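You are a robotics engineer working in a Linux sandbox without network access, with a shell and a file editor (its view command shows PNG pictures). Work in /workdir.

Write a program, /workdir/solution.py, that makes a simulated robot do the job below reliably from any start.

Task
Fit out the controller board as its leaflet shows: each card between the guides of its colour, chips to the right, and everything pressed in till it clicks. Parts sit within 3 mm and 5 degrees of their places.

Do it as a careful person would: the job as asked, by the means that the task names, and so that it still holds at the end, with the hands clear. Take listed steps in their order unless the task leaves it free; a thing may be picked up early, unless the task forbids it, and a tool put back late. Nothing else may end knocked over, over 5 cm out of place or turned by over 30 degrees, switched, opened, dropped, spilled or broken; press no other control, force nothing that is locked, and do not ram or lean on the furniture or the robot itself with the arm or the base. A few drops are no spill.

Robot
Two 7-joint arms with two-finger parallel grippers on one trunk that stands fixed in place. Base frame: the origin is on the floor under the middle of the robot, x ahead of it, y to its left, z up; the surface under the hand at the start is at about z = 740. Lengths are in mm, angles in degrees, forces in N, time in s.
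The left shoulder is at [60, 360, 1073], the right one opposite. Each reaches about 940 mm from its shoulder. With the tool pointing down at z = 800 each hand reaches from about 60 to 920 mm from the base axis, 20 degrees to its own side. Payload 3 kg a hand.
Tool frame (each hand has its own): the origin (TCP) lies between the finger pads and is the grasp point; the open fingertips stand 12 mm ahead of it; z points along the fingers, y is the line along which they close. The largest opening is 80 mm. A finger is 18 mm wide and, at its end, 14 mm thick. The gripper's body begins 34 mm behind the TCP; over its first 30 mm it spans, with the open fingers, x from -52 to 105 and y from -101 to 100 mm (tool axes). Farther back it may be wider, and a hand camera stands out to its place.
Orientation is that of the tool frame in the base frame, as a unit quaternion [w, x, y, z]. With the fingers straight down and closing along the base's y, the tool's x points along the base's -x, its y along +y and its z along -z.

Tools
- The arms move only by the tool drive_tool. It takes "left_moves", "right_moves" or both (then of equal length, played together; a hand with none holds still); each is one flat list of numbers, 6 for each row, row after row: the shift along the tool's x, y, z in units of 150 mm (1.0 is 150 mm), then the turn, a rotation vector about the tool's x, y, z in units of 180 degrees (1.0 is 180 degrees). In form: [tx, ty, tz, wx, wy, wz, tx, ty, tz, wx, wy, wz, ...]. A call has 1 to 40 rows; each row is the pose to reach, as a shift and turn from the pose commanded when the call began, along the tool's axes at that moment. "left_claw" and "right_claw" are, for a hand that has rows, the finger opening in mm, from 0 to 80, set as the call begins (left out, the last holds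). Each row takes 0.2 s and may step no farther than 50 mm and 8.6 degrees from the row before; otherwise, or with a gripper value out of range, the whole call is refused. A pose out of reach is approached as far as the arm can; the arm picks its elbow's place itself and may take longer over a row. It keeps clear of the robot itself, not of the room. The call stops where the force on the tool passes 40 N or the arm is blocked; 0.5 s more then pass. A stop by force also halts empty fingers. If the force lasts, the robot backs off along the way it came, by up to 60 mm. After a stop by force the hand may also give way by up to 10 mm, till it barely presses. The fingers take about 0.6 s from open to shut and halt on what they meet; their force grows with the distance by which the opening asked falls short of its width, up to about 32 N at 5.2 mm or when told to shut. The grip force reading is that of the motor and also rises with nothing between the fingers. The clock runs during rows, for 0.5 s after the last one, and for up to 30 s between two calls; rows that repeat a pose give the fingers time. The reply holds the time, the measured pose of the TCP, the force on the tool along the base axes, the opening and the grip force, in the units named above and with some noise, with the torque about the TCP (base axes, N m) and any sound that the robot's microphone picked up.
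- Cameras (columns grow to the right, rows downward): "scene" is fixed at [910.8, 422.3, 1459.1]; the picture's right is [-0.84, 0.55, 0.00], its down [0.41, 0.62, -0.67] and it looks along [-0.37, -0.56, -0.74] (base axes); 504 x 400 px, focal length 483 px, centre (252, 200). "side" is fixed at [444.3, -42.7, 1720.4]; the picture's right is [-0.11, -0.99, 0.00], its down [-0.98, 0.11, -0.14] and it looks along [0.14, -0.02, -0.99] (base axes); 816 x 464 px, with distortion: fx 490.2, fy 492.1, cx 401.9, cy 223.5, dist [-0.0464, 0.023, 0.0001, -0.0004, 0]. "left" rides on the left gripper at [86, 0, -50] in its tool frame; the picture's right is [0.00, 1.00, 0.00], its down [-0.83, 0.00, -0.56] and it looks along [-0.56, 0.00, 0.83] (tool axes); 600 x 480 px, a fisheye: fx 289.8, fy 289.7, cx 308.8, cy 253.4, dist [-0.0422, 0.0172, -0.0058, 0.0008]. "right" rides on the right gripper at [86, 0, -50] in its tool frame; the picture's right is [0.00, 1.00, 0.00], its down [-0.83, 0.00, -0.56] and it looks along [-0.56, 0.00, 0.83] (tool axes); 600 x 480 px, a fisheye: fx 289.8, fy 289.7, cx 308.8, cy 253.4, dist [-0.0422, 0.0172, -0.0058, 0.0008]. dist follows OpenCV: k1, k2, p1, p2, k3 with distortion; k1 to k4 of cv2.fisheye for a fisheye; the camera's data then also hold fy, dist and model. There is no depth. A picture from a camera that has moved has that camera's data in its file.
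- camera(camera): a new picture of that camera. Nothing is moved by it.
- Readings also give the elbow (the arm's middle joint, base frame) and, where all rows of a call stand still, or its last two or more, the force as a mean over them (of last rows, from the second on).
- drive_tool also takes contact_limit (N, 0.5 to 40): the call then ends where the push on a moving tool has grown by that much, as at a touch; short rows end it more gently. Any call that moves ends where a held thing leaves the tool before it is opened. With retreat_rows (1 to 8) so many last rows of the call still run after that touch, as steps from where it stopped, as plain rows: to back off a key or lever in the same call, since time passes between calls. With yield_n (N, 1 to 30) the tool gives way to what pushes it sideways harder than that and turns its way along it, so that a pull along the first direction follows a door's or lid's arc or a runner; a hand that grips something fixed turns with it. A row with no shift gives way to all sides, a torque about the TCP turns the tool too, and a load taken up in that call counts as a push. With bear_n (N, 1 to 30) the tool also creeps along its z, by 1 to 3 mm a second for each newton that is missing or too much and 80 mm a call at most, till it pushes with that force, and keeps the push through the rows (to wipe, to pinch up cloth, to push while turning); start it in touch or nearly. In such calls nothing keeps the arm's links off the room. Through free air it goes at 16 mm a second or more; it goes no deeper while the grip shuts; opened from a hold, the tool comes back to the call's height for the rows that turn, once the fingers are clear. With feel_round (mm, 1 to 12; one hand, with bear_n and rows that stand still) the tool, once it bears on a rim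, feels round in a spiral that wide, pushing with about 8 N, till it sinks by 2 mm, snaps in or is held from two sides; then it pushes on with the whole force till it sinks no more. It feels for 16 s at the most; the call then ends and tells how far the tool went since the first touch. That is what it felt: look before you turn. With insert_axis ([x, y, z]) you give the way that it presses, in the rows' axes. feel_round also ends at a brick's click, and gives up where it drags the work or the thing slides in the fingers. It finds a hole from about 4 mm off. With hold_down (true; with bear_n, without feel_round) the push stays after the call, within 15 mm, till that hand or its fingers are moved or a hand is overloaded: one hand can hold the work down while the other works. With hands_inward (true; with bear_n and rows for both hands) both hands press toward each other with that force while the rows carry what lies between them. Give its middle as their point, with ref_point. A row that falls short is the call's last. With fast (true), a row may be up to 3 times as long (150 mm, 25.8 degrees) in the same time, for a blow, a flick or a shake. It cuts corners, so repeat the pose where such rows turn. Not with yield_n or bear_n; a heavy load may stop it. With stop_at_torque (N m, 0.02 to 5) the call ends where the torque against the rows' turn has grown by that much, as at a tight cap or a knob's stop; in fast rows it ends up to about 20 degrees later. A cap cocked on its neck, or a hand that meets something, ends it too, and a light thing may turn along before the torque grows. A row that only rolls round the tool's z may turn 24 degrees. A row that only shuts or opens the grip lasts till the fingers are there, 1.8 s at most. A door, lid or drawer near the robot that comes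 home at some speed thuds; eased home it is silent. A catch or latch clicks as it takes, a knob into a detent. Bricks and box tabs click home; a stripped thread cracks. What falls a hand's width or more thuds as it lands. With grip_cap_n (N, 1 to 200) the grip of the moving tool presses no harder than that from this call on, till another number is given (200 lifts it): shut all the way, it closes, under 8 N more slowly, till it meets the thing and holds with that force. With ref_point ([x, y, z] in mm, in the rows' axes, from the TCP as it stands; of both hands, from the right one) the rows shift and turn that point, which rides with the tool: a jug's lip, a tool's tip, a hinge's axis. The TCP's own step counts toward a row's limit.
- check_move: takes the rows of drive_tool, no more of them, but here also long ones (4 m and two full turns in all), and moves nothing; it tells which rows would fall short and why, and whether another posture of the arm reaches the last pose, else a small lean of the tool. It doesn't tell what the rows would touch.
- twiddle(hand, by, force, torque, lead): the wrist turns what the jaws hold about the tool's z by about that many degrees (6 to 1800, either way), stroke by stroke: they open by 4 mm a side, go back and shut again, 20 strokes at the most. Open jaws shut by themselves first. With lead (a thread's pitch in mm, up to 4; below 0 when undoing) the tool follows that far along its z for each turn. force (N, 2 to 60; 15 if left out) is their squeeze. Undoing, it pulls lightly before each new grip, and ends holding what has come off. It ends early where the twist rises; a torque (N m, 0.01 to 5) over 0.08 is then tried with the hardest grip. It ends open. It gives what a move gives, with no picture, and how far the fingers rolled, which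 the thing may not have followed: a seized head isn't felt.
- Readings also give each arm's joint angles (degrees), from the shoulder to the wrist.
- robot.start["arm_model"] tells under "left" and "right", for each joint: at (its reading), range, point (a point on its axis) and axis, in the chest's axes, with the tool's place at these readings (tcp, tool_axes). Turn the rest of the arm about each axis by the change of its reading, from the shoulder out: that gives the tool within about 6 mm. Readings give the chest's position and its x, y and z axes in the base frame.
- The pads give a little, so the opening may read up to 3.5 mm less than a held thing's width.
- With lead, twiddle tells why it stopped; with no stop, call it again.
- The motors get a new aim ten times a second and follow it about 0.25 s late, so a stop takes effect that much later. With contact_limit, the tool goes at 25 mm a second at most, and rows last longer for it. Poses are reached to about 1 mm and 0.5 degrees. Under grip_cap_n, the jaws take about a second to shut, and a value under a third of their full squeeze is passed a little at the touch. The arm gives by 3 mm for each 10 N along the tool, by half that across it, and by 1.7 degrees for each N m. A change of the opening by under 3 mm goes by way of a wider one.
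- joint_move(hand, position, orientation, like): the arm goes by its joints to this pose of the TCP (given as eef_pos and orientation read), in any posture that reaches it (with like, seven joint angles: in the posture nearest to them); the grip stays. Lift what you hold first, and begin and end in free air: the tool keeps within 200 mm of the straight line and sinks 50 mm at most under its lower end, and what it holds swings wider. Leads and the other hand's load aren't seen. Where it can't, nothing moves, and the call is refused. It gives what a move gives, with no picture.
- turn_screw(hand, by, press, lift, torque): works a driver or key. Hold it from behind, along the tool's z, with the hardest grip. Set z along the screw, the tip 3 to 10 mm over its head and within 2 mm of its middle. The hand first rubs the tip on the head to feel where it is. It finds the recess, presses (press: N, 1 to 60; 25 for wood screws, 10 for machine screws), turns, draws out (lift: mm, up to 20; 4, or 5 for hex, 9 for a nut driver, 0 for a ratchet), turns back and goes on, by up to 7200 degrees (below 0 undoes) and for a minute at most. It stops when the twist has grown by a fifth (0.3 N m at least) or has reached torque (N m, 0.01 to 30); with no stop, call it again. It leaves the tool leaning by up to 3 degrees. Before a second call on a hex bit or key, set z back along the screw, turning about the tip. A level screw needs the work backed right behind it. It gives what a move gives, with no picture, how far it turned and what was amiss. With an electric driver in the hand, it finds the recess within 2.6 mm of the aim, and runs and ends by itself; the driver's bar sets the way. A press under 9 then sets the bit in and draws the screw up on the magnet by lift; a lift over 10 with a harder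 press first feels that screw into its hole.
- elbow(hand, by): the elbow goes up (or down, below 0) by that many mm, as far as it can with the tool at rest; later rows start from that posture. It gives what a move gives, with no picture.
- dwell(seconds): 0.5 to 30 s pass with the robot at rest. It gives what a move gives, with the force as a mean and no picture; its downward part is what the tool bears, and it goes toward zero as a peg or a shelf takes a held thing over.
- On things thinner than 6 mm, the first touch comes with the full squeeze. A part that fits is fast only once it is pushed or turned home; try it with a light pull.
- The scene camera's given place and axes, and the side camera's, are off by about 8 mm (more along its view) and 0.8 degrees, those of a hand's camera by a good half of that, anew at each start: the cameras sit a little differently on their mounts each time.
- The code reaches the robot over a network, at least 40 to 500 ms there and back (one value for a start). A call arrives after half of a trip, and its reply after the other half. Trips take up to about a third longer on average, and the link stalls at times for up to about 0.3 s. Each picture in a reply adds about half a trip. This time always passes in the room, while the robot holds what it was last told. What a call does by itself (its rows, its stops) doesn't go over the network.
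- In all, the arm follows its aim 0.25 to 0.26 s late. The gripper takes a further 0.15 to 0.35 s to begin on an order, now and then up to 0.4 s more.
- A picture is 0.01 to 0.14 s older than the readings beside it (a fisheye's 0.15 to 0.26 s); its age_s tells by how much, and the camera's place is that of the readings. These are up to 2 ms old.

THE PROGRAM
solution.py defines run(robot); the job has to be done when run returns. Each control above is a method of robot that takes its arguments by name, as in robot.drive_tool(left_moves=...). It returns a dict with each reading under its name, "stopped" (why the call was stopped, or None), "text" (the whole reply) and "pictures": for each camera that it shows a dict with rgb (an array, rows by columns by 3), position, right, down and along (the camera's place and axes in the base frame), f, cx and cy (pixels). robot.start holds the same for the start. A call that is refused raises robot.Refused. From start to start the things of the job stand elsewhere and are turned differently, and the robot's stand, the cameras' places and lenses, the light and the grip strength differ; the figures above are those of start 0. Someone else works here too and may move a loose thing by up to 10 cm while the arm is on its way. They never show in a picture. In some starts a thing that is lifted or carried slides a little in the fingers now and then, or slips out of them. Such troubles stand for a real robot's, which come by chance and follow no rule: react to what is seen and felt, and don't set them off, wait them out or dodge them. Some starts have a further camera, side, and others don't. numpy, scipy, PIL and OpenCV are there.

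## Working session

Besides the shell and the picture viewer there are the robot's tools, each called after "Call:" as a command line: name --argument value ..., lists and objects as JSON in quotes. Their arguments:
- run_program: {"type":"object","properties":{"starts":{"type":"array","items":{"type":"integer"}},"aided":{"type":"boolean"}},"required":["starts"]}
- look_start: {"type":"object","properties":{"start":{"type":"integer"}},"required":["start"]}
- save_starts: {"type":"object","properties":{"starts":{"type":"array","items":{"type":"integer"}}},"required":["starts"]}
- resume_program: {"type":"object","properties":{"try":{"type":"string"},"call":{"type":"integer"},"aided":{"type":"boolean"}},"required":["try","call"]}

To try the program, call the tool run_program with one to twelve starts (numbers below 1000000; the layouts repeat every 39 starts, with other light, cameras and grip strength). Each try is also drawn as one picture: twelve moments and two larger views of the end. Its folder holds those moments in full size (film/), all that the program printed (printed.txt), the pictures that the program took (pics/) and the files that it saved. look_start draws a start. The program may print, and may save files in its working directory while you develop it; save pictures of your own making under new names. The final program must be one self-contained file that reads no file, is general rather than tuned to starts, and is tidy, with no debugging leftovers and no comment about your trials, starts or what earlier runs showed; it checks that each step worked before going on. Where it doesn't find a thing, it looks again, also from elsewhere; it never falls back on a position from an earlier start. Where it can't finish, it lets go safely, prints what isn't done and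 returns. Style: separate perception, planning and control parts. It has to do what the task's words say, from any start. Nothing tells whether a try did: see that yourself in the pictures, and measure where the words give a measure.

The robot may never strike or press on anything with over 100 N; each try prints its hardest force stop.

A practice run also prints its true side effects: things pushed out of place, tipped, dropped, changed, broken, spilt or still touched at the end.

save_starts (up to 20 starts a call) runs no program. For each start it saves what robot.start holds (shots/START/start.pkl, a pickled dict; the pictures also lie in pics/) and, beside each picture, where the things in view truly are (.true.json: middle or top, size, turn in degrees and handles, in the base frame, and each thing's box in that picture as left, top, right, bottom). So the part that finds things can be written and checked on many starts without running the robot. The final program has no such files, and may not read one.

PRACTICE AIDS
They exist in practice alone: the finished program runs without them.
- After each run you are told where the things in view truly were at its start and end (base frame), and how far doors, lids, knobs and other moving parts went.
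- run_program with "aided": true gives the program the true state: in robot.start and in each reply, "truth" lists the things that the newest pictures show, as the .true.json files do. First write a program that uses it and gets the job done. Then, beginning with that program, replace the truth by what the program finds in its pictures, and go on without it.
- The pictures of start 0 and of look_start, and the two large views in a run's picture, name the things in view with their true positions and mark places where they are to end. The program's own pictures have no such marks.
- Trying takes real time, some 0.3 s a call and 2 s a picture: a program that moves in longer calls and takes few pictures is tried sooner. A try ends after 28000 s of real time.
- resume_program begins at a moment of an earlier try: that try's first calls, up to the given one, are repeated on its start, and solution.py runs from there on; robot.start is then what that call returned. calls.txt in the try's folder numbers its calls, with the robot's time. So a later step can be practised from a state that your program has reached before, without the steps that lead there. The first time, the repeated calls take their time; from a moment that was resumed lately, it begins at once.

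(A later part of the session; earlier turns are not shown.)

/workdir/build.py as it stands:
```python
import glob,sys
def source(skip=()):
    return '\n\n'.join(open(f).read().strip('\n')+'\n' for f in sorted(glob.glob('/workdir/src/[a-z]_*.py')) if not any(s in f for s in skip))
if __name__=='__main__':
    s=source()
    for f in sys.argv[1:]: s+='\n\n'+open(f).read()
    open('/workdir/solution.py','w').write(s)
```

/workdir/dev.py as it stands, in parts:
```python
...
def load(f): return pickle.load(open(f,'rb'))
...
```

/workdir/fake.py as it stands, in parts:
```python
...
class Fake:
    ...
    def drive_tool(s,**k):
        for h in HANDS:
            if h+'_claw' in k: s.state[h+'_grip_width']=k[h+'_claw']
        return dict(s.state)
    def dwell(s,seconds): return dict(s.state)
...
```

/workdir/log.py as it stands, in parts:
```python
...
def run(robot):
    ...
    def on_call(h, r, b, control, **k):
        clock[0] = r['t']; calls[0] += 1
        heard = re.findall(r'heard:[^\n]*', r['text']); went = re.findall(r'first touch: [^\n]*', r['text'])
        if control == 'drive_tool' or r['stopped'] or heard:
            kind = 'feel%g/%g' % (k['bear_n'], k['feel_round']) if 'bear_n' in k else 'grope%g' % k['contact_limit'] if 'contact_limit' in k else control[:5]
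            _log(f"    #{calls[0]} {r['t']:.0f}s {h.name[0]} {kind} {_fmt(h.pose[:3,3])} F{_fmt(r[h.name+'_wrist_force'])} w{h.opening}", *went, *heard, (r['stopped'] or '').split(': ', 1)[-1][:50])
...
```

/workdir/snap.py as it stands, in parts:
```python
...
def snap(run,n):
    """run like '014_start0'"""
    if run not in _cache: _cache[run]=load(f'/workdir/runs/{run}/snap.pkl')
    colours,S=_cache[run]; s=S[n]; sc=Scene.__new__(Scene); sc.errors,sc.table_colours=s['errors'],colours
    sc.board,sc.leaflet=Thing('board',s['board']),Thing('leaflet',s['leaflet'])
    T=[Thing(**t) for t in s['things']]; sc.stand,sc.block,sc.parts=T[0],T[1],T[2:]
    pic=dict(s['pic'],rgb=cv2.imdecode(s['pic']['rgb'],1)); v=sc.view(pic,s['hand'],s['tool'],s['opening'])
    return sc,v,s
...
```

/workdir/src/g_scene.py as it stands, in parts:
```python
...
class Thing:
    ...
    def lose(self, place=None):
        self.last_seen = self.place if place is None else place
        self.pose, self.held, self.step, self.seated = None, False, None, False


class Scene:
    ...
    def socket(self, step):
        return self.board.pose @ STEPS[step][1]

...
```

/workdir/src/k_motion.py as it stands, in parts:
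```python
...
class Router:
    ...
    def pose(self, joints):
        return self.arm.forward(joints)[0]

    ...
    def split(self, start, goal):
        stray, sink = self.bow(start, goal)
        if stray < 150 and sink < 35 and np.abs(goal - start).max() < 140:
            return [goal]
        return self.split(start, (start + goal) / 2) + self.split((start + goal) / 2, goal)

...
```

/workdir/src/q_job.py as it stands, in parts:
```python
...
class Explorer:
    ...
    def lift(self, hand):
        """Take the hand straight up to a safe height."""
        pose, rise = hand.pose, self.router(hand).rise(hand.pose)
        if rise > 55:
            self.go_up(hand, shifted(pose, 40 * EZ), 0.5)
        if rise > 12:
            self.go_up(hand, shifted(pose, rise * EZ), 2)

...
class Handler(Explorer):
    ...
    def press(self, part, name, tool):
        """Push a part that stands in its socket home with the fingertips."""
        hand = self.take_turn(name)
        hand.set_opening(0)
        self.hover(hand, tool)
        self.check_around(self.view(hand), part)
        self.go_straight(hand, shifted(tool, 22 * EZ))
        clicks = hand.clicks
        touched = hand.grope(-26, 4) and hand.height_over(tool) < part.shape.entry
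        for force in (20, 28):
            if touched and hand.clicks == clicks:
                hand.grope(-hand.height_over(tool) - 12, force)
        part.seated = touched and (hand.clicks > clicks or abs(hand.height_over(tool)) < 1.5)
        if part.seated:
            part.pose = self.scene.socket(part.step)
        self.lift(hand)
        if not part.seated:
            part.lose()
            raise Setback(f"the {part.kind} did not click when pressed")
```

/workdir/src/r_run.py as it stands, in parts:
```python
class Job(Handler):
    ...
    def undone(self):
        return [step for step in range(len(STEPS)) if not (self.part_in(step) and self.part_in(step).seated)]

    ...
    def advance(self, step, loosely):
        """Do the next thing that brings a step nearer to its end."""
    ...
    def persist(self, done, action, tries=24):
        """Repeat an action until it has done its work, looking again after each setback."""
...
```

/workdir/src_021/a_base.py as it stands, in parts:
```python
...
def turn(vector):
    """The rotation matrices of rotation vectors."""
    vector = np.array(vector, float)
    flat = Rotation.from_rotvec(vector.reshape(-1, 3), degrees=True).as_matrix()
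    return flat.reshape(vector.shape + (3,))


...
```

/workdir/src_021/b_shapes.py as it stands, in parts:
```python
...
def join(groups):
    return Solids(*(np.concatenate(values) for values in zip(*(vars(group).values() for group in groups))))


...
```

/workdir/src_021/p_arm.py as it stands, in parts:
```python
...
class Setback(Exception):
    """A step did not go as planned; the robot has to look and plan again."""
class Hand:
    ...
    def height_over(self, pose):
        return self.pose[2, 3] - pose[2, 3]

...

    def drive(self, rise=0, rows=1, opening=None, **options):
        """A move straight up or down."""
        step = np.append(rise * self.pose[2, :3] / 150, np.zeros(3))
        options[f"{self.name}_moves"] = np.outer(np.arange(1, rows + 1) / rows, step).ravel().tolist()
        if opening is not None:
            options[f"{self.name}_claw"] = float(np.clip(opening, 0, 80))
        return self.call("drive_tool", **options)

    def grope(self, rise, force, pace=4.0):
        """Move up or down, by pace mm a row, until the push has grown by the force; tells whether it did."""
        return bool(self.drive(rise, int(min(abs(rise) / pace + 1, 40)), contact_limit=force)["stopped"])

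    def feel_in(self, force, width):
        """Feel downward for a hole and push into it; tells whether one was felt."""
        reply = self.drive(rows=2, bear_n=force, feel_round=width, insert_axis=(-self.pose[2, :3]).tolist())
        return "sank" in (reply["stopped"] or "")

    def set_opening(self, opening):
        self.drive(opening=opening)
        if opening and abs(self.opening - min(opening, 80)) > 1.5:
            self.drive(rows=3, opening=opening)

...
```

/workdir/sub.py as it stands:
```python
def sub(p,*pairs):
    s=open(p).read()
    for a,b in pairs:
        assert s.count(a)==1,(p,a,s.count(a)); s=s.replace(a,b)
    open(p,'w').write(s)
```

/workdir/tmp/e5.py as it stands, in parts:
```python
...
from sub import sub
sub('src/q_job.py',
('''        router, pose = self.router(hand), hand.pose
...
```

```bash
cd /workdir && for d in runs/01[789]* runs/02[0-3]*; do if grep -q '^PRESS' $d/log.txt 2>/dev/null; then echo "== $d"; awk '/^PRESS/{p=1} /^PICK/{p=0} /^HEIGHTS/{p=0; print} p' $d/log.txt | grep -v 'track' | grep -E 'PRESS|grope|heard|HEIGHTS|!!' | cut -c1-150; fi; done
```

```text
== runs/018_start474
PRESS #269 fuse right [713.6,-105.,797.] tilt0
    #275 523s r grope4 [714.,-104.5,804.1] F[-0.2,0.4,0.2] w0.0 the force on the tool changed by as much as was as
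    #276 526s r grope20 [713.6,-104.2,797.1] F[-0.7,-0.7,2.] w0.0 heard: snap the force on the tool changed by as much as was as
HEIGHTS v45 [-0.3,-0.5,-0.1,-0.5,-0.4,-0.4,-0.3,0.4,-0.4,-0.3,-0.1,-0.,0.6]
== runs/018_start477
PRESS #164 relay right [763.,-104.7,811.] tilt0
    #170 304s r grope4 [762.8,-104.5,817.5] F[1.1,0.2,0.2] w0.1 the force on the tool changed by as much as was as
    #171 306s r grope20 [763.1,-103.6,811.4] F[-1.5,1.1,2.2] w0.1 heard: snap the force on the tool changed by as much as was as
HEIGHTS v49 [-0.3,-0.5,-0.,-0.2,0.1,-0.,-0.2,0.7,0.5,0.4,0.4,0.1,0.]
== runs/018_start480
PRESS #315 fuse right [713.4,-105.,797.] tilt0
    #321 561s r grope4 [713.7,-105.1,804.2] F[-0.6,0.6,-0.4] w0.1 the force on the tool changed by as much as was as
    #322 563s r grope20 [714.6,-104.8,797.5] F[0.3,0.3,0.4] w0.1 heard: snap the force on the tool changed by as much as was as
HEIGHTS v51 [-0.5,-0.7,-0.3,-0.4,-0.5,-0.7,-0.7,0.1,-0.2,-0.5,-0.7,-0.2,-0.3]
== runs/018_start484
PRESS #309 fuse right [714.5,-104.,797.] tilt0
    #315 555s r grope4 [714.1,-103.,802.8] F[-0.4,0.1,0.] w0.3 the force on the tool changed by as much as was as
    #316 557s r grope20 [714.,-103.,797.4] F[0.3,-0.5,0.4] w0.3 heard: snap the force on the tool changed by as much as was as
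HEIGHTS v52 [-0.,-1.,0.2,-0.,0.2,1.,0.1,0.9,1.1,0.5,0.2,0.1,0.6]
== runs/021_start526
PRESS #608 fuse right [764.4,-104.,797.] tilt0
    #614 1138s r grope4 [764.5,-104.2,803.7] F[0.4,-0.5,-0.9] w0.2 the force on the tool changed by as much as was as
    #615 1140s r grope20 [764.9,-103.5,797.3] F[0.4,-0.4,0.3] w0.2 heard: snap the force on the tool changed by as much as was as
HEIGHTS v105 [0.,-0.2,0.2,0.1,0.4,0.2,0.1,1.,0.6,0.2,0.1,-0.2,-0.3]
== runs/021_start535
PRESS #101 white card left [843.4,82.5,852.9] tilt15
    #107 207s l grope4 [843.5,82.6,854.] F[0.2,-0.4,-0.8] w0.0 heard: snap the force on the tool changed by as much as was as
PRESS #141 red card left [843.3,42.6,855.8] tilt25
    #148 282s l grope4 [843.7,43.8,856.6] F[0.9,-0.2,0.] w0.0 heard: snap the force on the tool changed by as much as was as
PRESS #237 relay right [869.9,-107.1,815.8] tilt25
    #244 453s r grope4 [870.,-107.6,821.7] F[-0.1,0.7,-1.3] w0.2 the force on the tool changed by as much as was as
    #245 455s r grope20 [871.5,-107.2,816.3] F[-0.1,-1.9,15.9] w0.2 heard: snap 
PRESS #386 relay right [869.7,-154.1,815.8] tilt25
    #393 704s r grope4 [870.3,-154.3,822.4] F[-0.8,0.4,0.8] w0.0 the force on the tool changed by as much as was as
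    #394 706s r grope20 [872.2,-151.2,815.8] F[1.4,4.7,14.3] w0.0 heard: snap 
HEIGHTS v108 [-0.3,-0.5,-0.3,-0.5,-0.4,-0.2,-0.5,0.4,0.3,-0.1,-0.2,-0.2,0.2]
== runs/022_start528
PRESS #367 fuse right [713.9,-205.6,797.] tilt0
    #373 702s r grope4 [714.3,-205.8,804.1] F[-0.6,1.1,0.] w0.0 the force on the tool changed by as much as was as
    #374 704s r grope20 [714.9,-206.6,797.3] F[-0.4,-0.1,0.4] w0.0 heard: snap the force on the tool changed by as much as was as
HEIGHTS v59 [-0.1,-0.5,-0.,-0.4,-0.1,0.,0.,0.4,0.7,-0.5,-0.1,-0.5,0.8]
== runs/022_start532
PRESS #332 fuse right [713.5,-105.,797.] tilt0
    #338 598s r grope4 [713.4,-104.7,803.1] F[0.6,0.6,1.2] w0.0 the force on the tool changed by as much as was as
    #339 600s r grope20 [713.5,-104.5,797.2] F[-0.2,0.3,1.3] w0.0 heard: snap the force on the tool changed by as much as was as
HEIGHTS v52 [-0.3,-0.5,-0.2,-0.5,-0.4,-0.4,-0.7,0.,-0.4,-0.5,-0.3,-0.8,0.2]
== runs/022_start533
PRESS #334 fuse right [713.6,-105.1,797.] tilt0
    #340 592s r grope4 [713.7,-104.7,805.5] F[0.6,-0.1,-0.2] w0.2 the force on the tool changed by as much as was as
    #341 594s r grope20 [714.,-105.,797.1] F[-1.3,-0.9,1.1] w0.2 heard: snap the force on the tool changed by as much as was as
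HEIGHTS v49 [-0.4,-0.9,-0.2,-0.5,-0.5,-0.8,-0.2,0.2,0.2,-0.5,-0.7,-0.6,-0.3]
== runs/022_start538
PRESS #338 fuse right [714.4,-104.,797.] tilt0
    #344 586s r grope4 [714.6,-104.8,802.7] F[-0.6,0.5,0.3] w0.1 the force on the tool changed by as much as was as
    #345 588s r grope20 [715.,-104.2,797.2] F[-5.6,-3.7,18.] w0.1 heard: snap 
HEIGHTS v49 [-0.,-0.2,0.3,0.1,0.3,0.1,0.1,0.9,0.5,0.4,0.1,-0.1,0.1]
== runs/022_start542
PRESS #189 relay right [870.5,-56.2,815.8] tilt25
    #196 351s r grope4 [871.6,-56.3,821.8] F[-0.3,0.4,0.2] w0.3 the force on the tool changed by as much as was as
    #197 353s r grope20 [871.8,-54.9,815.8] F[-0.3,-1.1,14.4] w0.3 heard: snap 
PRESS #198 relay right [870.5,-103.2,815.8] tilt25
    #205 366s r grope4 [871.8,-102.9,821.8] F[0.5,0.3,-0.1] w0.3 the force on the tool changed by as much as was as
    #206 368s r grope20 [872.9,-102.5,816.2] F[-0.3,0.8,14.8] w0.3 heard: snap 
PRESS #338 fuse right [819.,-102.3,798.9] tilt15
    #344 613s r grope4 [820.1,-102.9,806.] F[-0.1,0.5,-0.4] w0.0 the force on the tool changed by as much as was as
    #345 614s r grope20 [820.,-102.2,800.2] F[-4.5,-2.2,17.5] w0.0 
    #346 616s r grope28 [820.4,-101.5,799.7] F[0.7,0.6,0.1] w4.8 heard: snap the force on the tool passed its limit at 42 N (th
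HEIGHTS v49 [0.,-0.4,-0.1,-0.7,0.,0.,-0.5,0.2,0.9,-0.1,0.2,0.,-0.3]
== runs/023_start543
PRESS #96 red card left [788.7,98.7,851.] tilt0
    #103 180s l grope4 [788.9,98.5,851.4] F[0.5,0.4,0.4] w0.0 heard: snap the force on the tool changed by as much as was as
== runs/023_start544
PRESS #489 fuse right [714.2,-103.9,797.] tilt0
    #495 943s r grope4 [713.4,-103.6,803.9] F[0.4,-0.1,0.8] w0.0 the force on the tool changed by as much as was as
    #496 945s r grope20 [714.2,-103.8,797.4] F[-0.4,0.,1.4] w0.0 heard: snap the force on the tool changed by as much as was as
HEIGHTS v77 [-0.2,-0.2,0.2,-0.2,0.,0.,0.2,0.7,0.2,0.3,0.2,0.2,-0.1]
== runs/023_start545
PRESS #479 relay right [870.7,-55.5,815.8] tilt25
    #485 888s r grope4 [871.5,-56.2,822.8] F[-0.3,0.1,0.] w0.2 the force on the tool changed by as much as was as
    #486 890s r grope20 [873.1,-55.2,816.8] F[-2.1,-2.6,15.2] w0.2 
    #487 892s r grope28 [873.4,-55.3,816.6] F[-8.8,-5.2,33.] w0.2 
    #488 893s r joint [873.1,-55.1,866.5] F[0.2,-0.3,0.5] w0.2 heard: snap 
PRESS #488 relay right [870.7,-102.5,815.8] tilt25
    #494 900s r grope4 [870.8,-102.9,821.8] F[0.6,-0.5,-0.2] w0.2 the force on the tool changed by as much as was as
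    #495 902s r grope20 [872.4,-102.8,816.3] F[-0.4,-2.7,15.2] w0.2 heard: snap 
HEIGHTS v110 [0.,-0.2,0.3,-0.,0.3,1.1,0.8,0.9,0.8,0.6,0.5,-0.2,-0.4]
== runs/023_start547
PRESS #497 fuse right [714.1,-104.1,797.] tilt0
    #503 933s r grope4 [714.8,-103.8,804.1] F[0.7,0.8,0.] w0.0 the force on the tool changed by as much as was as
    #504 936s r grope20 [714.7,-103.7,797.3] F[-0.3,-0.9,1.5] w0.0 heard: snap the force on the tool changed by as much as was as
HEIGHTS v78 [-0.,0.,0.3,-0.,0.4,5.2,0.3,1.2,1.,0.9,0.7,0.6,0.5]
PRESS #555 relay right [763.1,-104.,811.] tilt0
    #561 1044s r grope4 [762.8,-104.2,811.6] F[0.2,0.,-0.1] w0.1 the force on the tool changed by as much as was as
    #562 1046s r grope20 [762.9,-104.3,811.5] F[-0.4,-0.3,0.5] w0.1 the force on the tool changed by as much as was as
    #563 1047s r grope28 [763.2,-104.1,811.4] F[-13.1,-5.2,22.] w0.1 
HEIGHTS v82 [-0.2,-0.4,0.1,-0.1,0.4,0.4,0.2,0.9,0.7,0.7,0.5,0.5,0.]
== runs/023_start556
PRESS #95 red card left [737.5,49.6,851.] tilt0
    #102 200s l grope4 [737.8,49.3,852.] F[0.5,-0.8,0.1] w0.0 heard: snap the force on the tool changed by as much as was as
== runs/023_start563
PRESS #288 relay right [870.,-55.4,815.8] tilt25
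    #294 508s r grope4 [870.6,-54.9,822.4] F[0.2,-0.2,0.9] w0.0 the force on the tool changed by as much as was as
    #295 510s r grope20 [871.3,-54.9,816.3] F[0.9,-0.4,2.5] w0.0 heard: snap the force on the tool changed by as much as was as
PRESS #296 relay right [870.,-102.4,815.8] tilt25
    #302 518s r grope4 [870.2,-102.5,822.5] F[-0.5,-0.1,1.4] w0.0 the force on the tool changed by as much as was as
    #303 520s r grope20 [871.5,-102.6,816.2] F[-2.5,-2.,17.] w0.0 heard: snap 
HEIGHTS v72 [-0.1,-0.4,-0.,-0.2,-0.2,0.4,0.4,0.3,-0.6,0.2,-0.2,-0.5,-0.2]
== runs/023_start567
PRESS #229 relay right [763.,-205.5,811.] tilt0
    #235 440s r grope4 [763.8,-204.5,818.8] F[-0.2,-0.5,0.2] w0.0 the force on the tool changed by as much as was as
    #236 442s r grope20 [763.1,-205.4,811.2] F[0.6,0.3,0.] w0.0 heard: snap the force on the tool changed by as much as was as
PRESS #459 fuse right [714.,-205.4,797.] tilt0
    #465 878s r grope4 [713.6,-205.,803.8] F[0.5,-0.4,-0.2] w0.1 the force on the tool changed by as much as was as
    #466 880s r grope20 [713.5,-204.8,797.3] F[-0.1,0.1,0.2] w0.1 heard: snap the force on the tool changed by as much as was as
PRESS #521 orange plug right [665.,-208.3,805.] tilt0
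!! #525 something is no longer where it was
HEIGHTS v107 [-0.2,-1.2,0.1,-0.8,-0.2,-0.5,-0.,0.2,-0.1,-0.2,0.1,-0.1,1.3]
== runs/023_start568
PRESS #308 relay right [870.6,-54.8,815.8] tilt25
    #314 528s r grope4 [870.8,-55.1,821.7] F[-0.4,-0.5,0.4] w0.0 the force on the tool changed by as much as was as
    #315 530s r grope20 [872.7,-54.5,816.9] F[-0.8,-1.6,15.2] w0.0 
    #316 531s r grope28 [872.9,-54.5,816.7] F[-7.5,-5.4,32.5] w0.0 
PRESS #317 relay right [870.7,-101.8,815.8] tilt25
    #323 539s r grope4 [871.,-102.1,821.4] F[0.8,-0.2,0.] w0.0 the force on the tool changed by as much as was as
    #324 541s r grope20 [873.2,-101.3,818.4] F[-0.5,-1.1,18.6] w0.0 
    #325 542s r grope28 [874.4,-101.1,817.9] F[-7.9,-3.7,36.7] w0.0 
!! #326 the relay did not click when pressed
PRESS #338 relay right [870.7,-101.8,815.8] tilt25
    #344 566s r grope4 [870.6,-102.,817.9] F[-0.1,1.,0.1] w0.0 the force on the tool changed by as much as was as
    #345 567s r grope20 [871.3,-102.2,817.6] F[-0.6,-1.1,3.1] w0.0 the force on the tool changed by as much as was as
    #346 569s r grope28 [871.5,-102.2,817.5] F[-7.4,-3.5,20.4] w0.0 
!! #347 the relay did not click when pressed
PRESS #360 relay right [865.5,-101.6,813.7] tilt25
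    #366 597s r grope4 [865.3,-102.1,815.9] F[0.1,-1.,0.2] w0.0 the force on the tool changed by as much as was as
    #367 599s r grope20 [866.,-101.6,815.6] F[-0.2,0.7,1.3] w0.0 the force on the tool changed by as much as was as
    #368 600s r grope28 [865.8,-101.1,815.3] F[-8.6,-1.2,20.1] w0.0 
!! #369 the relay did not click when pressed
PRESS #381 relay right [866.,-102.2,813.7] tilt25
    #387 627s r grope4 [866.,-102.1,815.2] F[0.4,0.5,0.] w0.0 the force on the tool changed by as much as was as
    #388 629s r grope20 [866.5,-102.3,815.] F[-0.7,-0.2,2.7] w0.0 the force on the tool changed by as much as was as
    #389 630s r grope28 [866.5,-102.2,814.8] F[-7.4,-2.8,19.1] w0.0 
PRESS #599 fuse right [819.2,-101.1,798.9] tilt15
    #605 989s r grope4 [819.7,-101.1,804.6] F[0.6,-0.1,1.3] w0.0 the force on the tool changed by as much as was as
    #606 991s r grope20 [821.1,-100.7,800.3] F[-0.3,-1.1,2.5] w0.0 the force on the tool changed by as much as was as
    #607 992s r grope28 [820.5,-100.3,799.6] F[-4.5,-0.7,20.3] w0.0 heard: snap 
HEIGHTS v103 [-0.1,-0.1,0.2,-0.,0.1,1.7,1.5,0.5,0.4,0.5,0.7,-0.5,0.2]
== runs/023_start574
PRESS #217 relay right [870.2,-104.9,815.8] tilt25
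    #223 396s r grope4 [870.5,-104.8,821.6] F[-0.3,-0.4,-0.3] w0.1 the force on the tool changed by as much as was as
    #224 398s r grope20 [871.9,-104.5,816.2] F[-1.6,-1.4,16.5] w0.1 heard: snap 
PRESS #245 relay right [870.3,-151.9,815.8] tilt25
    #251 450s r grope4 [870.4,-152.2,821.5] F[0.,-1.,-0.3] w0.0 the force on the tool changed by as much as was as
    #252 452s r grope20 [872.1,-151.4,816.2] F[-1.5,-1.7,15.] w0.0 heard: snap 
PRESS #441 capacitor right [865.7,-201.9,812.9] tilt15
    #448 783s r grope4 [866.3,-201.9,819.4] F[0.1,1.2,0.8] w0.3 the force on the tool changed by as much as was as
    #449 784s r grope20 [867.8,-201.7,813.4] F[-2.,-1.5,14.9] w0.3 heard: snap 
HEIGHTS v111 [-0.2,0.,0.1,-0.,0.2,0.7,0.7,0.9,1.5,0.3,0.2,-0.2,0.1]
```

```bash
cd /workdir && sed -n '310,326p' runs/023_start568/calls.txt | cut -c1-200; cat > solution.py <<'EOF'
import numpy as np, re
from scipy.spatial.transform import Rotation
def run(robot):
    def show(r, tag):
        print(tag, r['t'], r['right_eef_pos'], r['right_wrist_force'], re.findall(r'heard:[^\n]*', r['text']), r['stopped'])
        return r
    r = show(robot.dwell(seconds=0.5), 'start')
    w, x, y, z = r['right_orientation']; R = Rotation.from_quat([x, y, z, w]).as_matrix()
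    def rows(P): return np.hstack([np.array(P, float) @ R / 150, np.zeros((len(P), 3))]).ravel().tolist()
    r = show(robot.drive_tool(right_moves=rows([[0, 0, 0]] * 3), bear_n=20, insert_axis=(-R[2]).tolist()), 'bear')
    print(r['text'][:900])
    a = np.radians(np.arange(1, 25) * 30)
    rad = np.minimum(np.arange(1, 25) / 4, 3.5); rad[-2:] = (1.5, 0)
    r = show(robot.drive_tool(right_moves=rows(np.column_stack([rad * np.cos(a), rad * np.sin(a), 0 * a])), bear_n=20, insert_axis=(-R[2]).tolist()), 'circle')
    print(r['text'][:900])
    r = show(robot.drive_tool(right_moves=rows([[0, 0, 20], [0, 0, 40]])), 'up')
EOF
```

```text
310 523.9 s joint_move
311 524.9 s dwell
312 525.0 s camera
313 526.3 s joint_move
314 528.1 s drive_tool
315 529.9 s drive_tool
316 531.3 s drive_tool
317 532.5 s joint_move
318 533.9 s drive_tool
319 535.0 s joint_move
320 536.0 s dwell
321 536.1 s camera
322 537.5 s joint_move
323 539.3 s drive_tool
324 540.9 s drive_tool
325 542.2 s drive_tool
326 543.4 s joint_move
```

Call:
resume_program --try "023_start568" --call 314

```text
start 568: the program ran to its end; ended at 537 s after 4 calls; force stops 0; side effects: none; picture: runs/026_start568/film.png
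truly, at the start (base frame, mm): white circuit card middle [675.0, 124.0, 787.0], turned -88.0 degrees; red circuit card middle [678.0, 50.0, 787.0], turned -88.0 degrees; yellow circuit card middle [673.0, 194.0, 787.0], turned -88.0 degrees; green circuit card middle [677.0, 86.0, 787.0], turned -88.0 degrees; blue circuit card middle [674.0, 158.0, 787.0], turned -88.0 degrees; relay middle [703.0, -391.0, 762.0], turned 40.0 degrees; blade fuse middle [694.0, -272.0, 744.0], turned -25.0 degrees; relay middle [549.0, 60.0, 762.0], turned -139.0 degrees; blade fuse middle [721.0, -141.0, 746.0], turned 180.0 degrees; green loop plug middle [744.0, -214.0, 759.0], turned 158.0 degrees; orange loop plug middle [907.0, -245.0, 759.0], turned 11.0 degrees; capacitor middle [808.0, -348.0, 763.0], turned 94.0 degrees; memory cell middle [698.0, -6.0, 757.0], turned -56.0 degrees; card stand middle [675.0, 126.0, 753.0], turned -88.0 degrees; parts block middle [675.0, -118.0, 747.0], turned -90.0 degrees
truly, at the end (base frame, mm): white circuit card middle [838.0, 135.0, 797.0], turned -90.0 degrees; red circuit card middle [838.0, 97.0, 797.0], turned -90.0 degrees; yellow circuit card middle [838.0, 61.0, 797.0], turned -90.0 degrees; green circuit card middle [838.0, 25.0, 797.0], turned -90.0 degrees; blue circuit card middle [838.0, -11.0, 797.0], turned -90.0 degrees; relay middle [864.0, -104.0, 783.0], turned 90.0 degrees; blade fuse middle [694.0, -270.0, 744.0], turned -25.0 degrees; relay middle [864.0, -58.0, 777.0], turned -90.0 degrees; blade fuse middle [721.0, -141.0, 746.0], turned 180.0 degrees; green loop plug middle [744.0, -214.0, 759.0], turned 158.0 degrees; orange loop plug middle [907.0, -245.0, 759.0], turned 11.0 degrees; capacitor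 middle [808.0, -348.0, 763.0], turned 94.0 degrees; memory cell middle [698.0, -6.0, 757.0], turned -56.0 degrees; controller leaflet middle [1035.0, 41.0, 873.0], turned -86.0 degrees; parts block middle [675.0, -118.0, 747.0], turned -90.0 degrees; card stand middle [675.0, 126.0, 753.0], turned -88.0 degrees
start 529.4 [870.9, -55.3, 821.7] [0.0, -0.6, 0.1] [] None
bear 530.6 [872.8, -54.5, 818.0] [1.1, -0.4, 11.1] [] None
t: 530.6
left_eef_pos: [399.8, 449.9, 1040.6]
left_orientation: [-0.001, 0.0, 1.0, 0.0]
left_wrist_force: [0.4, -0.4, 0.2]
left_mean force: [-0.16, 0.34, 0.11]
left_torque: [0.04, -0.01, 0.0]
left_grip_width: 18.6
left_grasp_force: 0.1
left_joint angles: [-14.3, -33.3, -0.5, 155.5, -0.4, 58.0, -14.5]
left_elbow: [-42.0, 335.6, 1384.6]
right_eef_pos: [872.8, -54.5, 818.0]
right_orientation: [0.134, 0.594, 0.773, 0.176]
right_wrist_force: [1.1, -0.4, 11.1]
right_mean force: [0.66, -0.19, 9.73]
right_torque: [-0.06, 0.01, -0.04]
right_grip_width: 0.0
right_grasp_force: 17.1
right_joint angles: [21.8, 72.9, -1.8, 47.2, -1.7, 34.5, 97.8]
right_elbow: [365.5, -240.1, 1089.2]
right joints allow a turn about the tool's z of: [30.0, -320.0]
chest position: [-0.2, -0.2, 1072.9]
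chest axes: [[1.0, 0.0, 0.0003], [0.0, 1.0, 0.0], [-0.0003, 0.0, 1.0]]
circle 536.0 [871.9, -55.1, 816.0] [-9.3, -4.7, 21.6] ['heard: snap'] None
t: 536.0
left_eef_pos: [399.2, 450.2, 1041.0]
left_orientation: [-0.001, 0.0, 1.0, 0.0]
left_wrist_force: [-0.6, -0.7, 0.6]
left_torque: [-0.02, -0.02, 0.01]
left_grip_width: 18.6
left_grasp_force: 0.0
left_joint angles: [-14.3, -33.3, -0.5, 155.5, -0.4, 58.0, -14.5]
left_elbow: [-42.0, 335.6, 1384.6]
right_eef_pos: [871.9, -55.1, 816.0]
right_orientation: [0.132, 0.594, 0.774, 0.175]
right_wrist_force: [-9.3, -4.7, 21.6]
right_torque: [-0.1, 0.27, 0.0]
right_grip_width: 0.0
right_grasp_force: 17.1
right_joint angles: [21.7, 73.1, -1.9, 47.0, -1.4, 34.8, 97.6]
right_elbow: [363.4, -240.8, 1088.0]
right joints allow a turn about the tool's z of: [30.0, -320.0]
chest position: [-0.7, -0.1, 1073.0]
chest axes: [[1.0, 0.0, 0.0008], [0.0, 1.0, 0.0001], [-0.0008, -0.0001, 1.0]]
heard: snap
up 537.1 [870.3, -54.6, 840.5] [0.6, 0.2, 0.3] [] None
```

```bash
cd /workdir && python - <<'EOF'
from sub import sub
sub('src/q_job.py',
('''        """Push a part that stands in its socket home with the fingertips."""''',
 '''        """Push a part that stands in its socket home with the fingertips, and rock it if it jams.

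        One that stays silent although it is all the way down has clicked before.
        """'''),
('''        for force in (20, 28):
            if touched and hand.clicks == clicks:
                hand.grope(-hand.height_over(tool) - 12, force)
        part.seated = touched and (hand.clicks > clicks or abs(hand.height_over(tool)) < 1.5)
        if part.seated:
            part.pose = self.scene.socket(part.step)
        self.lift(hand)
        if not part.seated:
            part.lose()
            raise Setback(f"the {part.kind} did not click when pressed")''',
'''        if touched and hand.clicks == clicks:
            hand.grope(-hand.height_over(tool) - 12, 20)
        for force, radius in ((20, 3), (26, 5)):
            if touched and hand.clicks == clicks:
                hand.rock(force, radius)
        down = abs(hand.height_over(tool)) < 1.2
        self.lift(hand)
        if not (touched and (down or hand.clicks > clicks)):
            part.lose()
            raise Setback(f"the {part.kind} did not click when pressed")
        part.pose, part.seated = self.scene.socket(part.step), True'''))
sub('src/p_arm.py',
('''    def drive(self, rise=0, rows=1, opening=None, **options):
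        """A move straight up or down."""
        step = np.append(rise * self.pose[2, :3] / 150, np.zeros(3))
        options[f"{self.name}_moves"] = np.outer(np.arange(1, rows + 1) / rows, step).ravel().tolist()
''','''    def drive(self, shifts, opening=None, **options):
        """Move without turning, through shifts that are given along the base axes."""
        rows = np.pad(shifts @ self.pose[:3, :3] / 150, ((0, 0), (0, 3)))
        options[f"{self.name}_moves"] = rows.ravel().tolist()
'''),
('''        return bool(self.drive(rise, int(min(abs(rise) / pace + 1, 40)), contact_limit=force)["stopped"])
''','''        heights = np.linspace(0, rise, int(min(abs(rise) / pace, 39)) + 2)[1:]
        return bool(self.drive(np.outer(heights, EZ), contact_limit=force)["stopped"])

    def bear_down(self, shifts, force, **options):
        return self.drive(shifts, bear_n=force, insert_axis=(-self.pose[2, :3]).tolist(), **options)
'''),
('''        reply = self.drive(rows=2, bear_n=force, feel_round=width, insert_axis=(-self.pose[2, :3]).tolist())
        return "sank" in (reply["stopped"] or "")
''','''        return "sank" in (self.bear_down(np.zeros((2, 3)), force, feel_round=width)["stopped"] or "")

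    def rock(self, force, radius):
        """Bear down while going round in a circle that widens and shrinks again."""
        radii = radius * np.interp(np.arange(30), (0, 10, 24, 29), (0, 1, 1, 0))
        self.bear_down(radii[:, None] * (turn(np.outer(30 * np.arange(30), EZ)) @ EX), force)
'''),
('''        self.drive(opening=opening)
        if opening and abs(self.opening - min(opening, 80)) > 1.5:
            self.drive(rows=3, opening=opening)''','''        self.drive(np.zeros((1, 3)), opening)
        if opening and abs(self.opening - min(opening, 80)) > 1.5:
            self.drive(np.zeros((3, 3)), opening)'''))
EOF
grep -n "\.drive(" src/*.py; sed -i "s/kind = 'feel%g\/%g' % (k\['bear_n'\], k\['feel_round'\]) if/kind = 'feel%g\/%g' % (k['bear_n'], k.get('feel_round', 0)) if/" log.py; grep -n "feel%g" log.py; grep -n -A3 "PRESS #308" runs/023_start568/log.txt; cat > tmp/x2.py <<'EOF'
def _work(self):
    for step in self.undone()[:2]:
        self.persist(lambda: step not in self.undone(), lambda: self.advance(step, loosely=False), tries=7)
Job.work=_work
Job.withdraw=lambda s:None
EOF
```

```text
src/p_arm.py:72:        return bool(self.drive(np.outer(heights, EZ), contact_limit=force)["stopped"])
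src/p_arm.py:75:        return self.drive(shifts, bear_n=force, insert_axis=(-self.pose[2, :3]).tolist(), **options)
src/p_arm.py:87:        self.drive(np.zeros((1, 3)), opening)
src/p_arm.py:89:            self.drive(np.zeros((3, 3)), opening)
23:            kind = 'feel%g/%g' % (k['bear_n'], k.get('feel_round', 0)) if 'bear_n' in k else 'grope%g' % k['contact_limit'] if 'contact_limit' in k else control[:5]
135:PRESS #308 relay right [870.6,-54.8,815.8] tilt25
136-    #309 522s r drive [834.7,-9.2,864.7] F[-0.1,-0.7,-0.6] w0.0 
137-    v48 track relay [0.3,0.3,-0.] [-0.,0.,0.1] g0.46
138-    #314 528s r grope4 [870.8,-55.1,821.7] F[-0.4,-0.5,0.4] w0.0 the force on the tool changed by as much as was as
```

```bash
cd /workdir && python res.py 023_start568 48 tmp/x2.py
```

```text
call 312 312 525.0 s camera
```

Call:
resume_program --try "023_start568" --call 312

```text
start 568: the program ran to its end; ended at 564 s after 22 calls; force stops 0; side effects: none; picture: runs/027_start568/film.png
truly, at the start (base frame, mm): white circuit card middle [675.0, 124.0, 787.0], turned -88.0 degrees; red circuit card middle [678.0, 50.0, 787.0], turned -88.0 degrees; yellow circuit card middle [673.0, 194.0, 787.0], turned -88.0 degrees; green circuit card middle [677.0, 86.0, 787.0], turned -88.0 degrees; blue circuit card middle [674.0, 158.0, 787.0], turned -88.0 degrees; relay middle [703.0, -391.0, 762.0], turned 40.0 degrees; blade fuse middle [694.0, -272.0, 744.0], turned -25.0 degrees; relay middle [549.0, 60.0, 762.0], turned -139.0 degrees; blade fuse middle [721.0, -141.0, 746.0], turned 180.0 degrees; green loop plug middle [744.0, -214.0, 759.0], turned 158.0 degrees; orange loop plug middle [907.0, -245.0, 759.0], turned 11.0 degrees;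 capacitor middle [808.0, -348.0, 763.0], turned 94.0 degrees; memory cell middle [698.0, -6.0, 757.0], turned -56.0 degrees; card stand middle [675.0, 126.0, 753.0], turned -88.0 degrees; parts block middle [675.0, -118.0, 747.0], turned -90.0 degrees
truly, at the end (base frame, mm): white circuit card middle [838.0, 135.0, 797.0], turned -90.0 degrees; red circuit card middle [838.0, 97.0, 797.0], turned -90.0 degrees; yellow circuit card middle [838.0, 61.0, 797.0], turned -90.0 degrees; green circuit card middle [838.0, 25.0, 797.0], turned -90.0 degrees; blue circuit card middle [838.0, -11.0, 797.0], turned -90.0 degrees; relay middle [864.0, -104.0, 778.0], turned 90.0 degrees; blade fuse middle [694.0, -270.0, 744.0], turned -25.0 degrees; relay middle [864.0, -58.0, 778.0], turned -90.0 degrees; blade fuse middle [721.0, -141.0, 746.0], turned 180.0 degrees; green loop plug middle [744.0, -214.0, 759.0], turned 158.0 degrees; orange loop plug middle [907.0, -245.0, 759.0], turned 11.0 degrees; capacitor middle [808.0, -348.0, 763.0], turned 94.0 degrees; memory cell middle [698.0, -6.0, 757.0], turned -56.0 degrees; controller leaflet middle [1035.0, 41.0, 873.0], turned -86.0 degrees; parts block middle [675.0, -118.0, 747.0], turned -90.0 degrees; card stand middle [675.0, 126.0, 753.0], turned -88.0 degrees
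Not done: memory cell, capacitor, fuse, fuse, orange plug, green plug.
cpu 4 sim 564 calls 19
```

```bash
cd /workdir && cat runs/027_start568/log.txt | cut -c1-170; ls runs/027_start568; grep -n "part.*seated\|true" runs/027_start568/printed.txt | head
```

```text
PRESS #0 relay right [870.6,-54.8,815.8] tilt25
    #1 529s r drive [870.2,-55.2,866.9] F[0.,-0.8,-0.4] w0.0 
    v0 track relay [0.3,0.3,-0.] [-0.,0.,0.1] g0.62
    #6 534s r grope4 [870.4,-54.9,822.1] F[-0.7,-0.6,0.7] w0.0 the force on the tool changed by as much as was as
    #7 535s r grope20 [872.2,-54.3,816.6] F[-2.1,0.3,15.8] w0.0 
    #8 542s r feel20/0 [872.6,-54.2,816.7] F[-1.9,-2.3,18.8] w0.0 heard: snap 
PRESS #9 relay right [870.7,-101.8,815.8] tilt25
    #10 544s r drive [872.4,-54.4,866.9] F[-0.3,0.5,0.6] w0.0 
    v1 track relay [1.5,-0.7,-0.] [-0.,0.,-0.] g0.79
    #16 554s r grope4 [870.6,-101.8,821.5] F[0.2,-0.1,-0.6] w0.0 the force on the tool changed by as much as was as
    #17 556s r grope20 [873.2,-101.4,818.8] F[-0.6,-1.4,18.6] w0.0 
    #18 563s r feel20/0 [871.8,-101.8,816.9] F[-5.,-3.6,20.8] w0.0 heard: snap 
calls.txt
film
film.png
log.txt
pics
printed.txt
snap.pkl
solution.py
```

```bash
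cd /workdir && cat > tmp/endtruth.py <<'EOF'
import pickle,sys,glob,numpy as np
for pat in sys.argv[1:]:
  for d in sorted(glob.glob(f'runs/{pat}*')):
    try: S=pickle.load(open(d+'/snap.pkl','rb'))[1]
    except Exception as e: continue
    T={}
    for s in S[-3:]:
        for t in s['truth'] or []: T[(t['name'],tuple(np.round(np.array(t['centre'])/20)))]=t
    print(d[5:], ' '.join(f"{t['name'].split()[0][:3]}{t['centre'][2]:.1f}/{t['tilt']}" for t in T.values() if t['name'].split()[-1] not in('stand','block','leaflet')))
EOF
python - <<'EOF'
import pickle
S=pickle.load(open('/workdir/runs/023_start568/snap.pkl','rb'))[1]
for t in S[-1]['truth']: print(t)
EOF
python tmp/endtruth.py 021 022 023
```

```text
{'name': 'white circuit card', 'centre': [838.0, 135.0, 797.0], 'size': [13.0, 70.0, 84.0], 'yaw': -90.0, 'tilt': 0, 'foot_top_z': [755.0, 839.0]}
{'name': 'red circuit card', 'centre': [838.0, 97.0, 797.0], 'size': [16.0, 70.0, 84.0], 'yaw': -90.0, 'tilt': 0, 'foot_top_z': [755.0, 839.0]}
{'name': 'yellow circuit card', 'centre': [838.0, 61.0, 797.0], 'size': [16.0, 70.0, 84.0], 'yaw': -90.0, 'tilt': 0, 'foot_top_z': [755.0, 839.0]}
{'name': 'green circuit card', 'centre': [838.0, 25.0, 797.0], 'size': [16.0, 70.0, 84.0], 'yaw': -90.0, 'tilt': 0, 'foot_top_z': [755.0, 839.0]}
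{'name': 'blue circuit card', 'centre': [838.0, -11.0, 797.0], 'size': [16.0, 70.0, 84.0], 'yaw': -90.0, 'tilt': 0, 'foot_top_z': [755.0, 839.0]}
{'name': 'relay', 'centre': [864.0, -104.0, 778.0], 'size': [21.0, 28.0, 44.0], 'yaw': 90.0, 'tilt': 3, 'foot_top_z': [755.0, 801.0]}
{'name': 'blade fuse', 'centre': [813.0, -58.0, 771.0], 'size': [9.0, 29.0, 30.0], 'yaw': 90.0, 'tilt': 3, 'foot_top_z': [755.0, 786.0]}
{'name': 'relay', 'centre': [864.0, -57.0, 778.0], 'size': [21.0, 28.0, 44.0], 'yaw': -90.0, 'tilt': 3, 'foot_top_z': [755.0, 801.0]}
{'name': 'blade fuse', 'centre': [814.0, -105.0, 770.0], 'size': [9.0, 29.0, 30.0], 'yaw': -90.0, 'tilt': 1, 'foot_top_z': [755.0, 786.0]}
{'name': 'green loop plug', 'centre': [765.0, -49.0, 774.0], 'size': [33.0, 14.0, 38.0], 'yaw': 90.0, 'tilt': 0, 'foot_top_z': [755.0, 793.0]}
{'name': 'orange loop plug', 'centre': [765.0, -107.0, 774.0], 'size': [21.0, 14.0, 38.0], 'yaw': -90.0, 'tilt': 0, 'foot_top_z': [755.0, 793.0]}
{'name': 'capacitor', 'centre': [860.0, -153.0, 776.0], 'size': [30.0, 30.0, 46.0], 'yaw': 107.0, 'tilt': 0, 'foot_top_z': [753.0, 799.0]}
{'name': 'memory cell', 'centre': [795.0, -153.0, 770.0], 'size': [17.0, 17.0, 34.0], 'yaw': 86.0, 'tilt': 0, 'foot_top_z': [753.0, 787.0]}
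{'name': 'card stand', 'centre': [675.0, 126.0, 753.0], 'size': [180.0, 82.0, 27.0], 'yaw': -88.0, 'tilt': 0, 'foot_top_z': [740.0, 767.0]}
{'name': 'parts block', 'centre': [675.0, -118.0, 747.0], 'size': [157.0, 50.0, 15.0], 'yaw': -90.0, 'tilt': 0, 'foot_top_z': [740.0, 755.0]}
{'name': 'controller leaflet', 'centre': [1035.0, 41.0, 873.0], 'size': [420.0, 193.0, 265.0], 'yaw': -86.0, 'tilt': 0, 'foot_top_z': [740.0, 1005.0]}
021_start511 whi797.0/0 red797.0/0 yel797.0/0 gre797.0/0 blu797.0/0 rel777.0/1 bla770.0/1 rel777.0/2 bla770.0/1 gre774.0/1 ora774.0/0 cap776.0/0 mem770.0/0
021_start525 whi797.0/0 red797.0/0 yel797.0/0 gre797.0/0 blu797.0/0 rel777.0/1 bla770.0/1 rel777.0/1 bla770.0/1 gre774.0/0 ora774.0/0 cap776.0/0 mem770.0/0
021_start526 whi797.0/0 red797.0/0 yel797.0/0 gre797.0/0 blu797.0/0 rel777.0/0 bla770.0/1 rel777.0/0 bla770.0/0 gre774.0/0 ora774.0/0 cap776.0/2 mem770.0/0
021_start529 whi797.0/0 red797.0/0 yel797.0/0 gre797.0/0 blu797.0/0 rel773.0/89 bla744.0/90 rel784.0/1 bla746.0/84 gre759.0/0 ora759.0/0 cap763.0/0 mem757.0/0
021_start535 whi797.0/0 red797.0/0 yel797.0/0 gre797.0/0 blu797.0/0 rel777.0/1 bla770.0/0 rel777.0/1 bla770.0/1 gre774.0/1 ora774.0/0 cap776.0/0 mem770.0/0
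021_start537 whi797.0/0 red797.0/0 yel797.0/0 gre797.0/0 blu797.0/0 rel777.0/0 bla770.0/1 rel777.0/0 bla770.0/1 gre774.0/1 ora774.0/1 cap776.0/0 mem770.0/0
022_start527 whi797.0/0 red797.0/0 yel797.0/0 gre797.0/0 blu797.0/0 rel777.0/1 bla770.0/0 rel777.0/1 bla770.0/0 gre774.0/0 ora774.0/1 cap776.0/0 mem770.0/0
022_start528 whi797.0/0 red797.0/0 yel797.0/0 gre797.0/0 blu797.0/0 rel777.0/1 bla770.0/1 rel777.0/1 bla770.0/0 gre775.0/4 ora774.0/0 cap776.0/1 mem770.0/0
022_start530 whi797.0/0 red797.0/0 yel797.0/0 gre797.0/0 blu797.0/0 rel777.0/0 bla770.0/1 rel777.0/1 bla770.0/1 gre774.0/1 ora774.0/1 cap776.0/0 mem770.0/0
022_start531 whi797.0/0 red797.0/0 yel797.0/0 gre797.0/0 blu797.0/0 rel777.0/0 bla770.0/0 rel777.0/1 bla770.0/0 gre774.0/3 ora774.0/0 cap776.0/0 mem770.0/0
022_start532 whi797.0/0 red797.0/0 yel797.0/0 gre797.0/0 blu797.0/0 rel777.0/0 bla770.0/0 rel777.0/0 bla770.0/0 gre774.0/0 ora774.0/0 cap776.0/0 mem770.0/0
022_start533 whi797.0/0 red797.0/0 yel797.0/0 gre797.0/0 blu797.0/0 rel777.0/0 bla770.0/0 rel777.0/1 bla770.0/0 gre774.0/0 ora774.0/0 cap776.0/2 mem770.0/0
022_start536 whi797.0/0 red797.0/0 yel797.0/0 gre797.0/0 blu797.0/0 rel777.0/1 bla770.0/1 rel777.0/1 bla770.0/1 gre774.0/0 ora774.0/0 cap776.0/0 mem770.0/0
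022_start538 whi797.0/0 red797.0/0 yel797.0/0 gre797.0/0 blu797.0/0 rel777.0/0 bla770.0/0 rel777.0/0 bla770.0/1 gre774.0/0 ora774.0/0 cap776.0/0 mem770.0/0
022_start539 whi797.0/0 red797.0/0 yel797.0/0 gre797.0/0 blu797.0/0 rel777.0/2 bla770.0/1 rel777.0/1 bla770.0/0 gre774.0/1 ora774.0/0 cap776.0/2 mem770.0/0
022_start540 whi797.0/0 red797.0/0 yel797.0/0 gre797.0/0 blu797.0/0 rel777.0/0 bla770.0/1 rel777.0/1 bla770.0/1 gre774.0/2 ora774.0/0 cap776.0/0 mem770.0/0
022_start541 whi797.0/0 red797.0/0 yel797.0/0 gre797.0/0 blu797.0/0 rel777.0/0 bla770.0/1 rel777.0/1 bla770.0/1 gre774.0/0 ora774.0/1 cap776.0/0 mem770.0/0
022_start542 whi797.0/0 red797.0/0 yel797.0/0 gre797.0/0 blu797.0/0 rel777.0/0 bla770.0/0 rel777.0/1 bla770.0/0 gre774.0/1 ora774.0/0 cap776.0/1 mem770.0/0
023_start543 whi797.0/0 red797.0/0 yel797.0/0 gre797.0/0 blu797.0/0 rel777.0/0 bla744.0/90 rel777.0/1 bla744.0/90 gre759.0/0 ora759.0/0 cap776.0/1 mem770.0/0 for752.0/0 bla865.0/1 bla782.0/1
023_start544 whi797.0/0 red797.0/0 yel797.0/0 gre797.0/0 blu797.0/0 rel777.0/1 bla770.0/0 rel777.0/0 bla770.0/0 gre774.0/0 ora774.0/0 cap776.0/0 mem770.0/0
023_start545 whi797.0/0 red797.0/0 yel797.0/0 gre797.0/0 blu797.0/0 rel777.0/1 bla770.0/1 rel778.0/3 bla770.0/1 gre774.0/0 ora774.0/0 cap776.0/0 mem770.0/0
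023_start547 whi797.0/0 red797.0/0 yel797.0/0 gre797.0/0 blu797.0/0 rel777.0/0 bla770.0/0 rel777.0/0 bla770.0/1 gre774.0/0 ora774.0/1 cap776.0/0 mem770.0/0
023_start549 whi797.0/0 red797.0/0 yel797.0/0 gre797.0/0 blu797.0/0 rel777.0/0 bla770.0/1 rel777.0/1 bla770.0/1 gre774.0/0 ora774.0/1 cap776.0/0 mem770.0/0
023_start554 whi797.0/0 red797.0/0 yel797.0/0 gre797.0/0 blu797.0/0 rel777.0/1 bla770.0/1 rel777.0/1 bla770.0/1 gre774.0/2 ora774.0/0 cap776.0/0 mem770.0/0
023_start556 whi797.0/0 red797.0/0 yel797.0/0 gre797.0/0 blu797.0/0 rel777.0/0 bla755.0/180 rel777.0/0 bla770.0/1 gre759.0/0 ora759.0/0 cap776.0/0 mem770.0/0 for752.0/0
023_start559 whi797.0/0 red797.0/0 yel797.0/0 gre797.0/0 blu797.0/0 rel762.0/0 bla744.0/90 rel859.0/90 bla744.0/90 gre759.0/0 ora759.0/0 cap763.0/0 mem757.0/0 rel750.0/90 for752.0/0
023_start563 whi797.0/0 red797.0/0 yel797.0/0 gre797.0/0 blu797.0/0 rel778.0/2 bla770.0/0 rel778.0/2 bla770.0/0 gre774.0/0 ora774.0/1 cap776.0/2 mem770.0/0
023_start567 whi797.0/0 red797.0/0 yel797.0/0 gre797.0/0 blu797.0/0 rel777.0/1 bla770.0/0 rel777.0/0 bla770.0/0 gre775.0/4 ora774.0/1 cap776.0/1 mem770.0/0
023_start568 whi797.0/0 red797.0/0 yel797.0/0 gre797.0/0 blu797.0/0 rel778.0/3 bla771.0/3 rel778.0/3 bla770.0/1 gre774.0/0 ora774.0/0 cap776.0/0 mem770.0/0
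023_start574 whi797.0/0 red797.0/0 yel797.0/0 gre797.0/0 blu797.0/0 rel778.0/1 bla770.0/0 rel778.0/1 bla770.0/1 gre774.0/1 ora774.0/0 cap776.0/1 mem770.0/0
```

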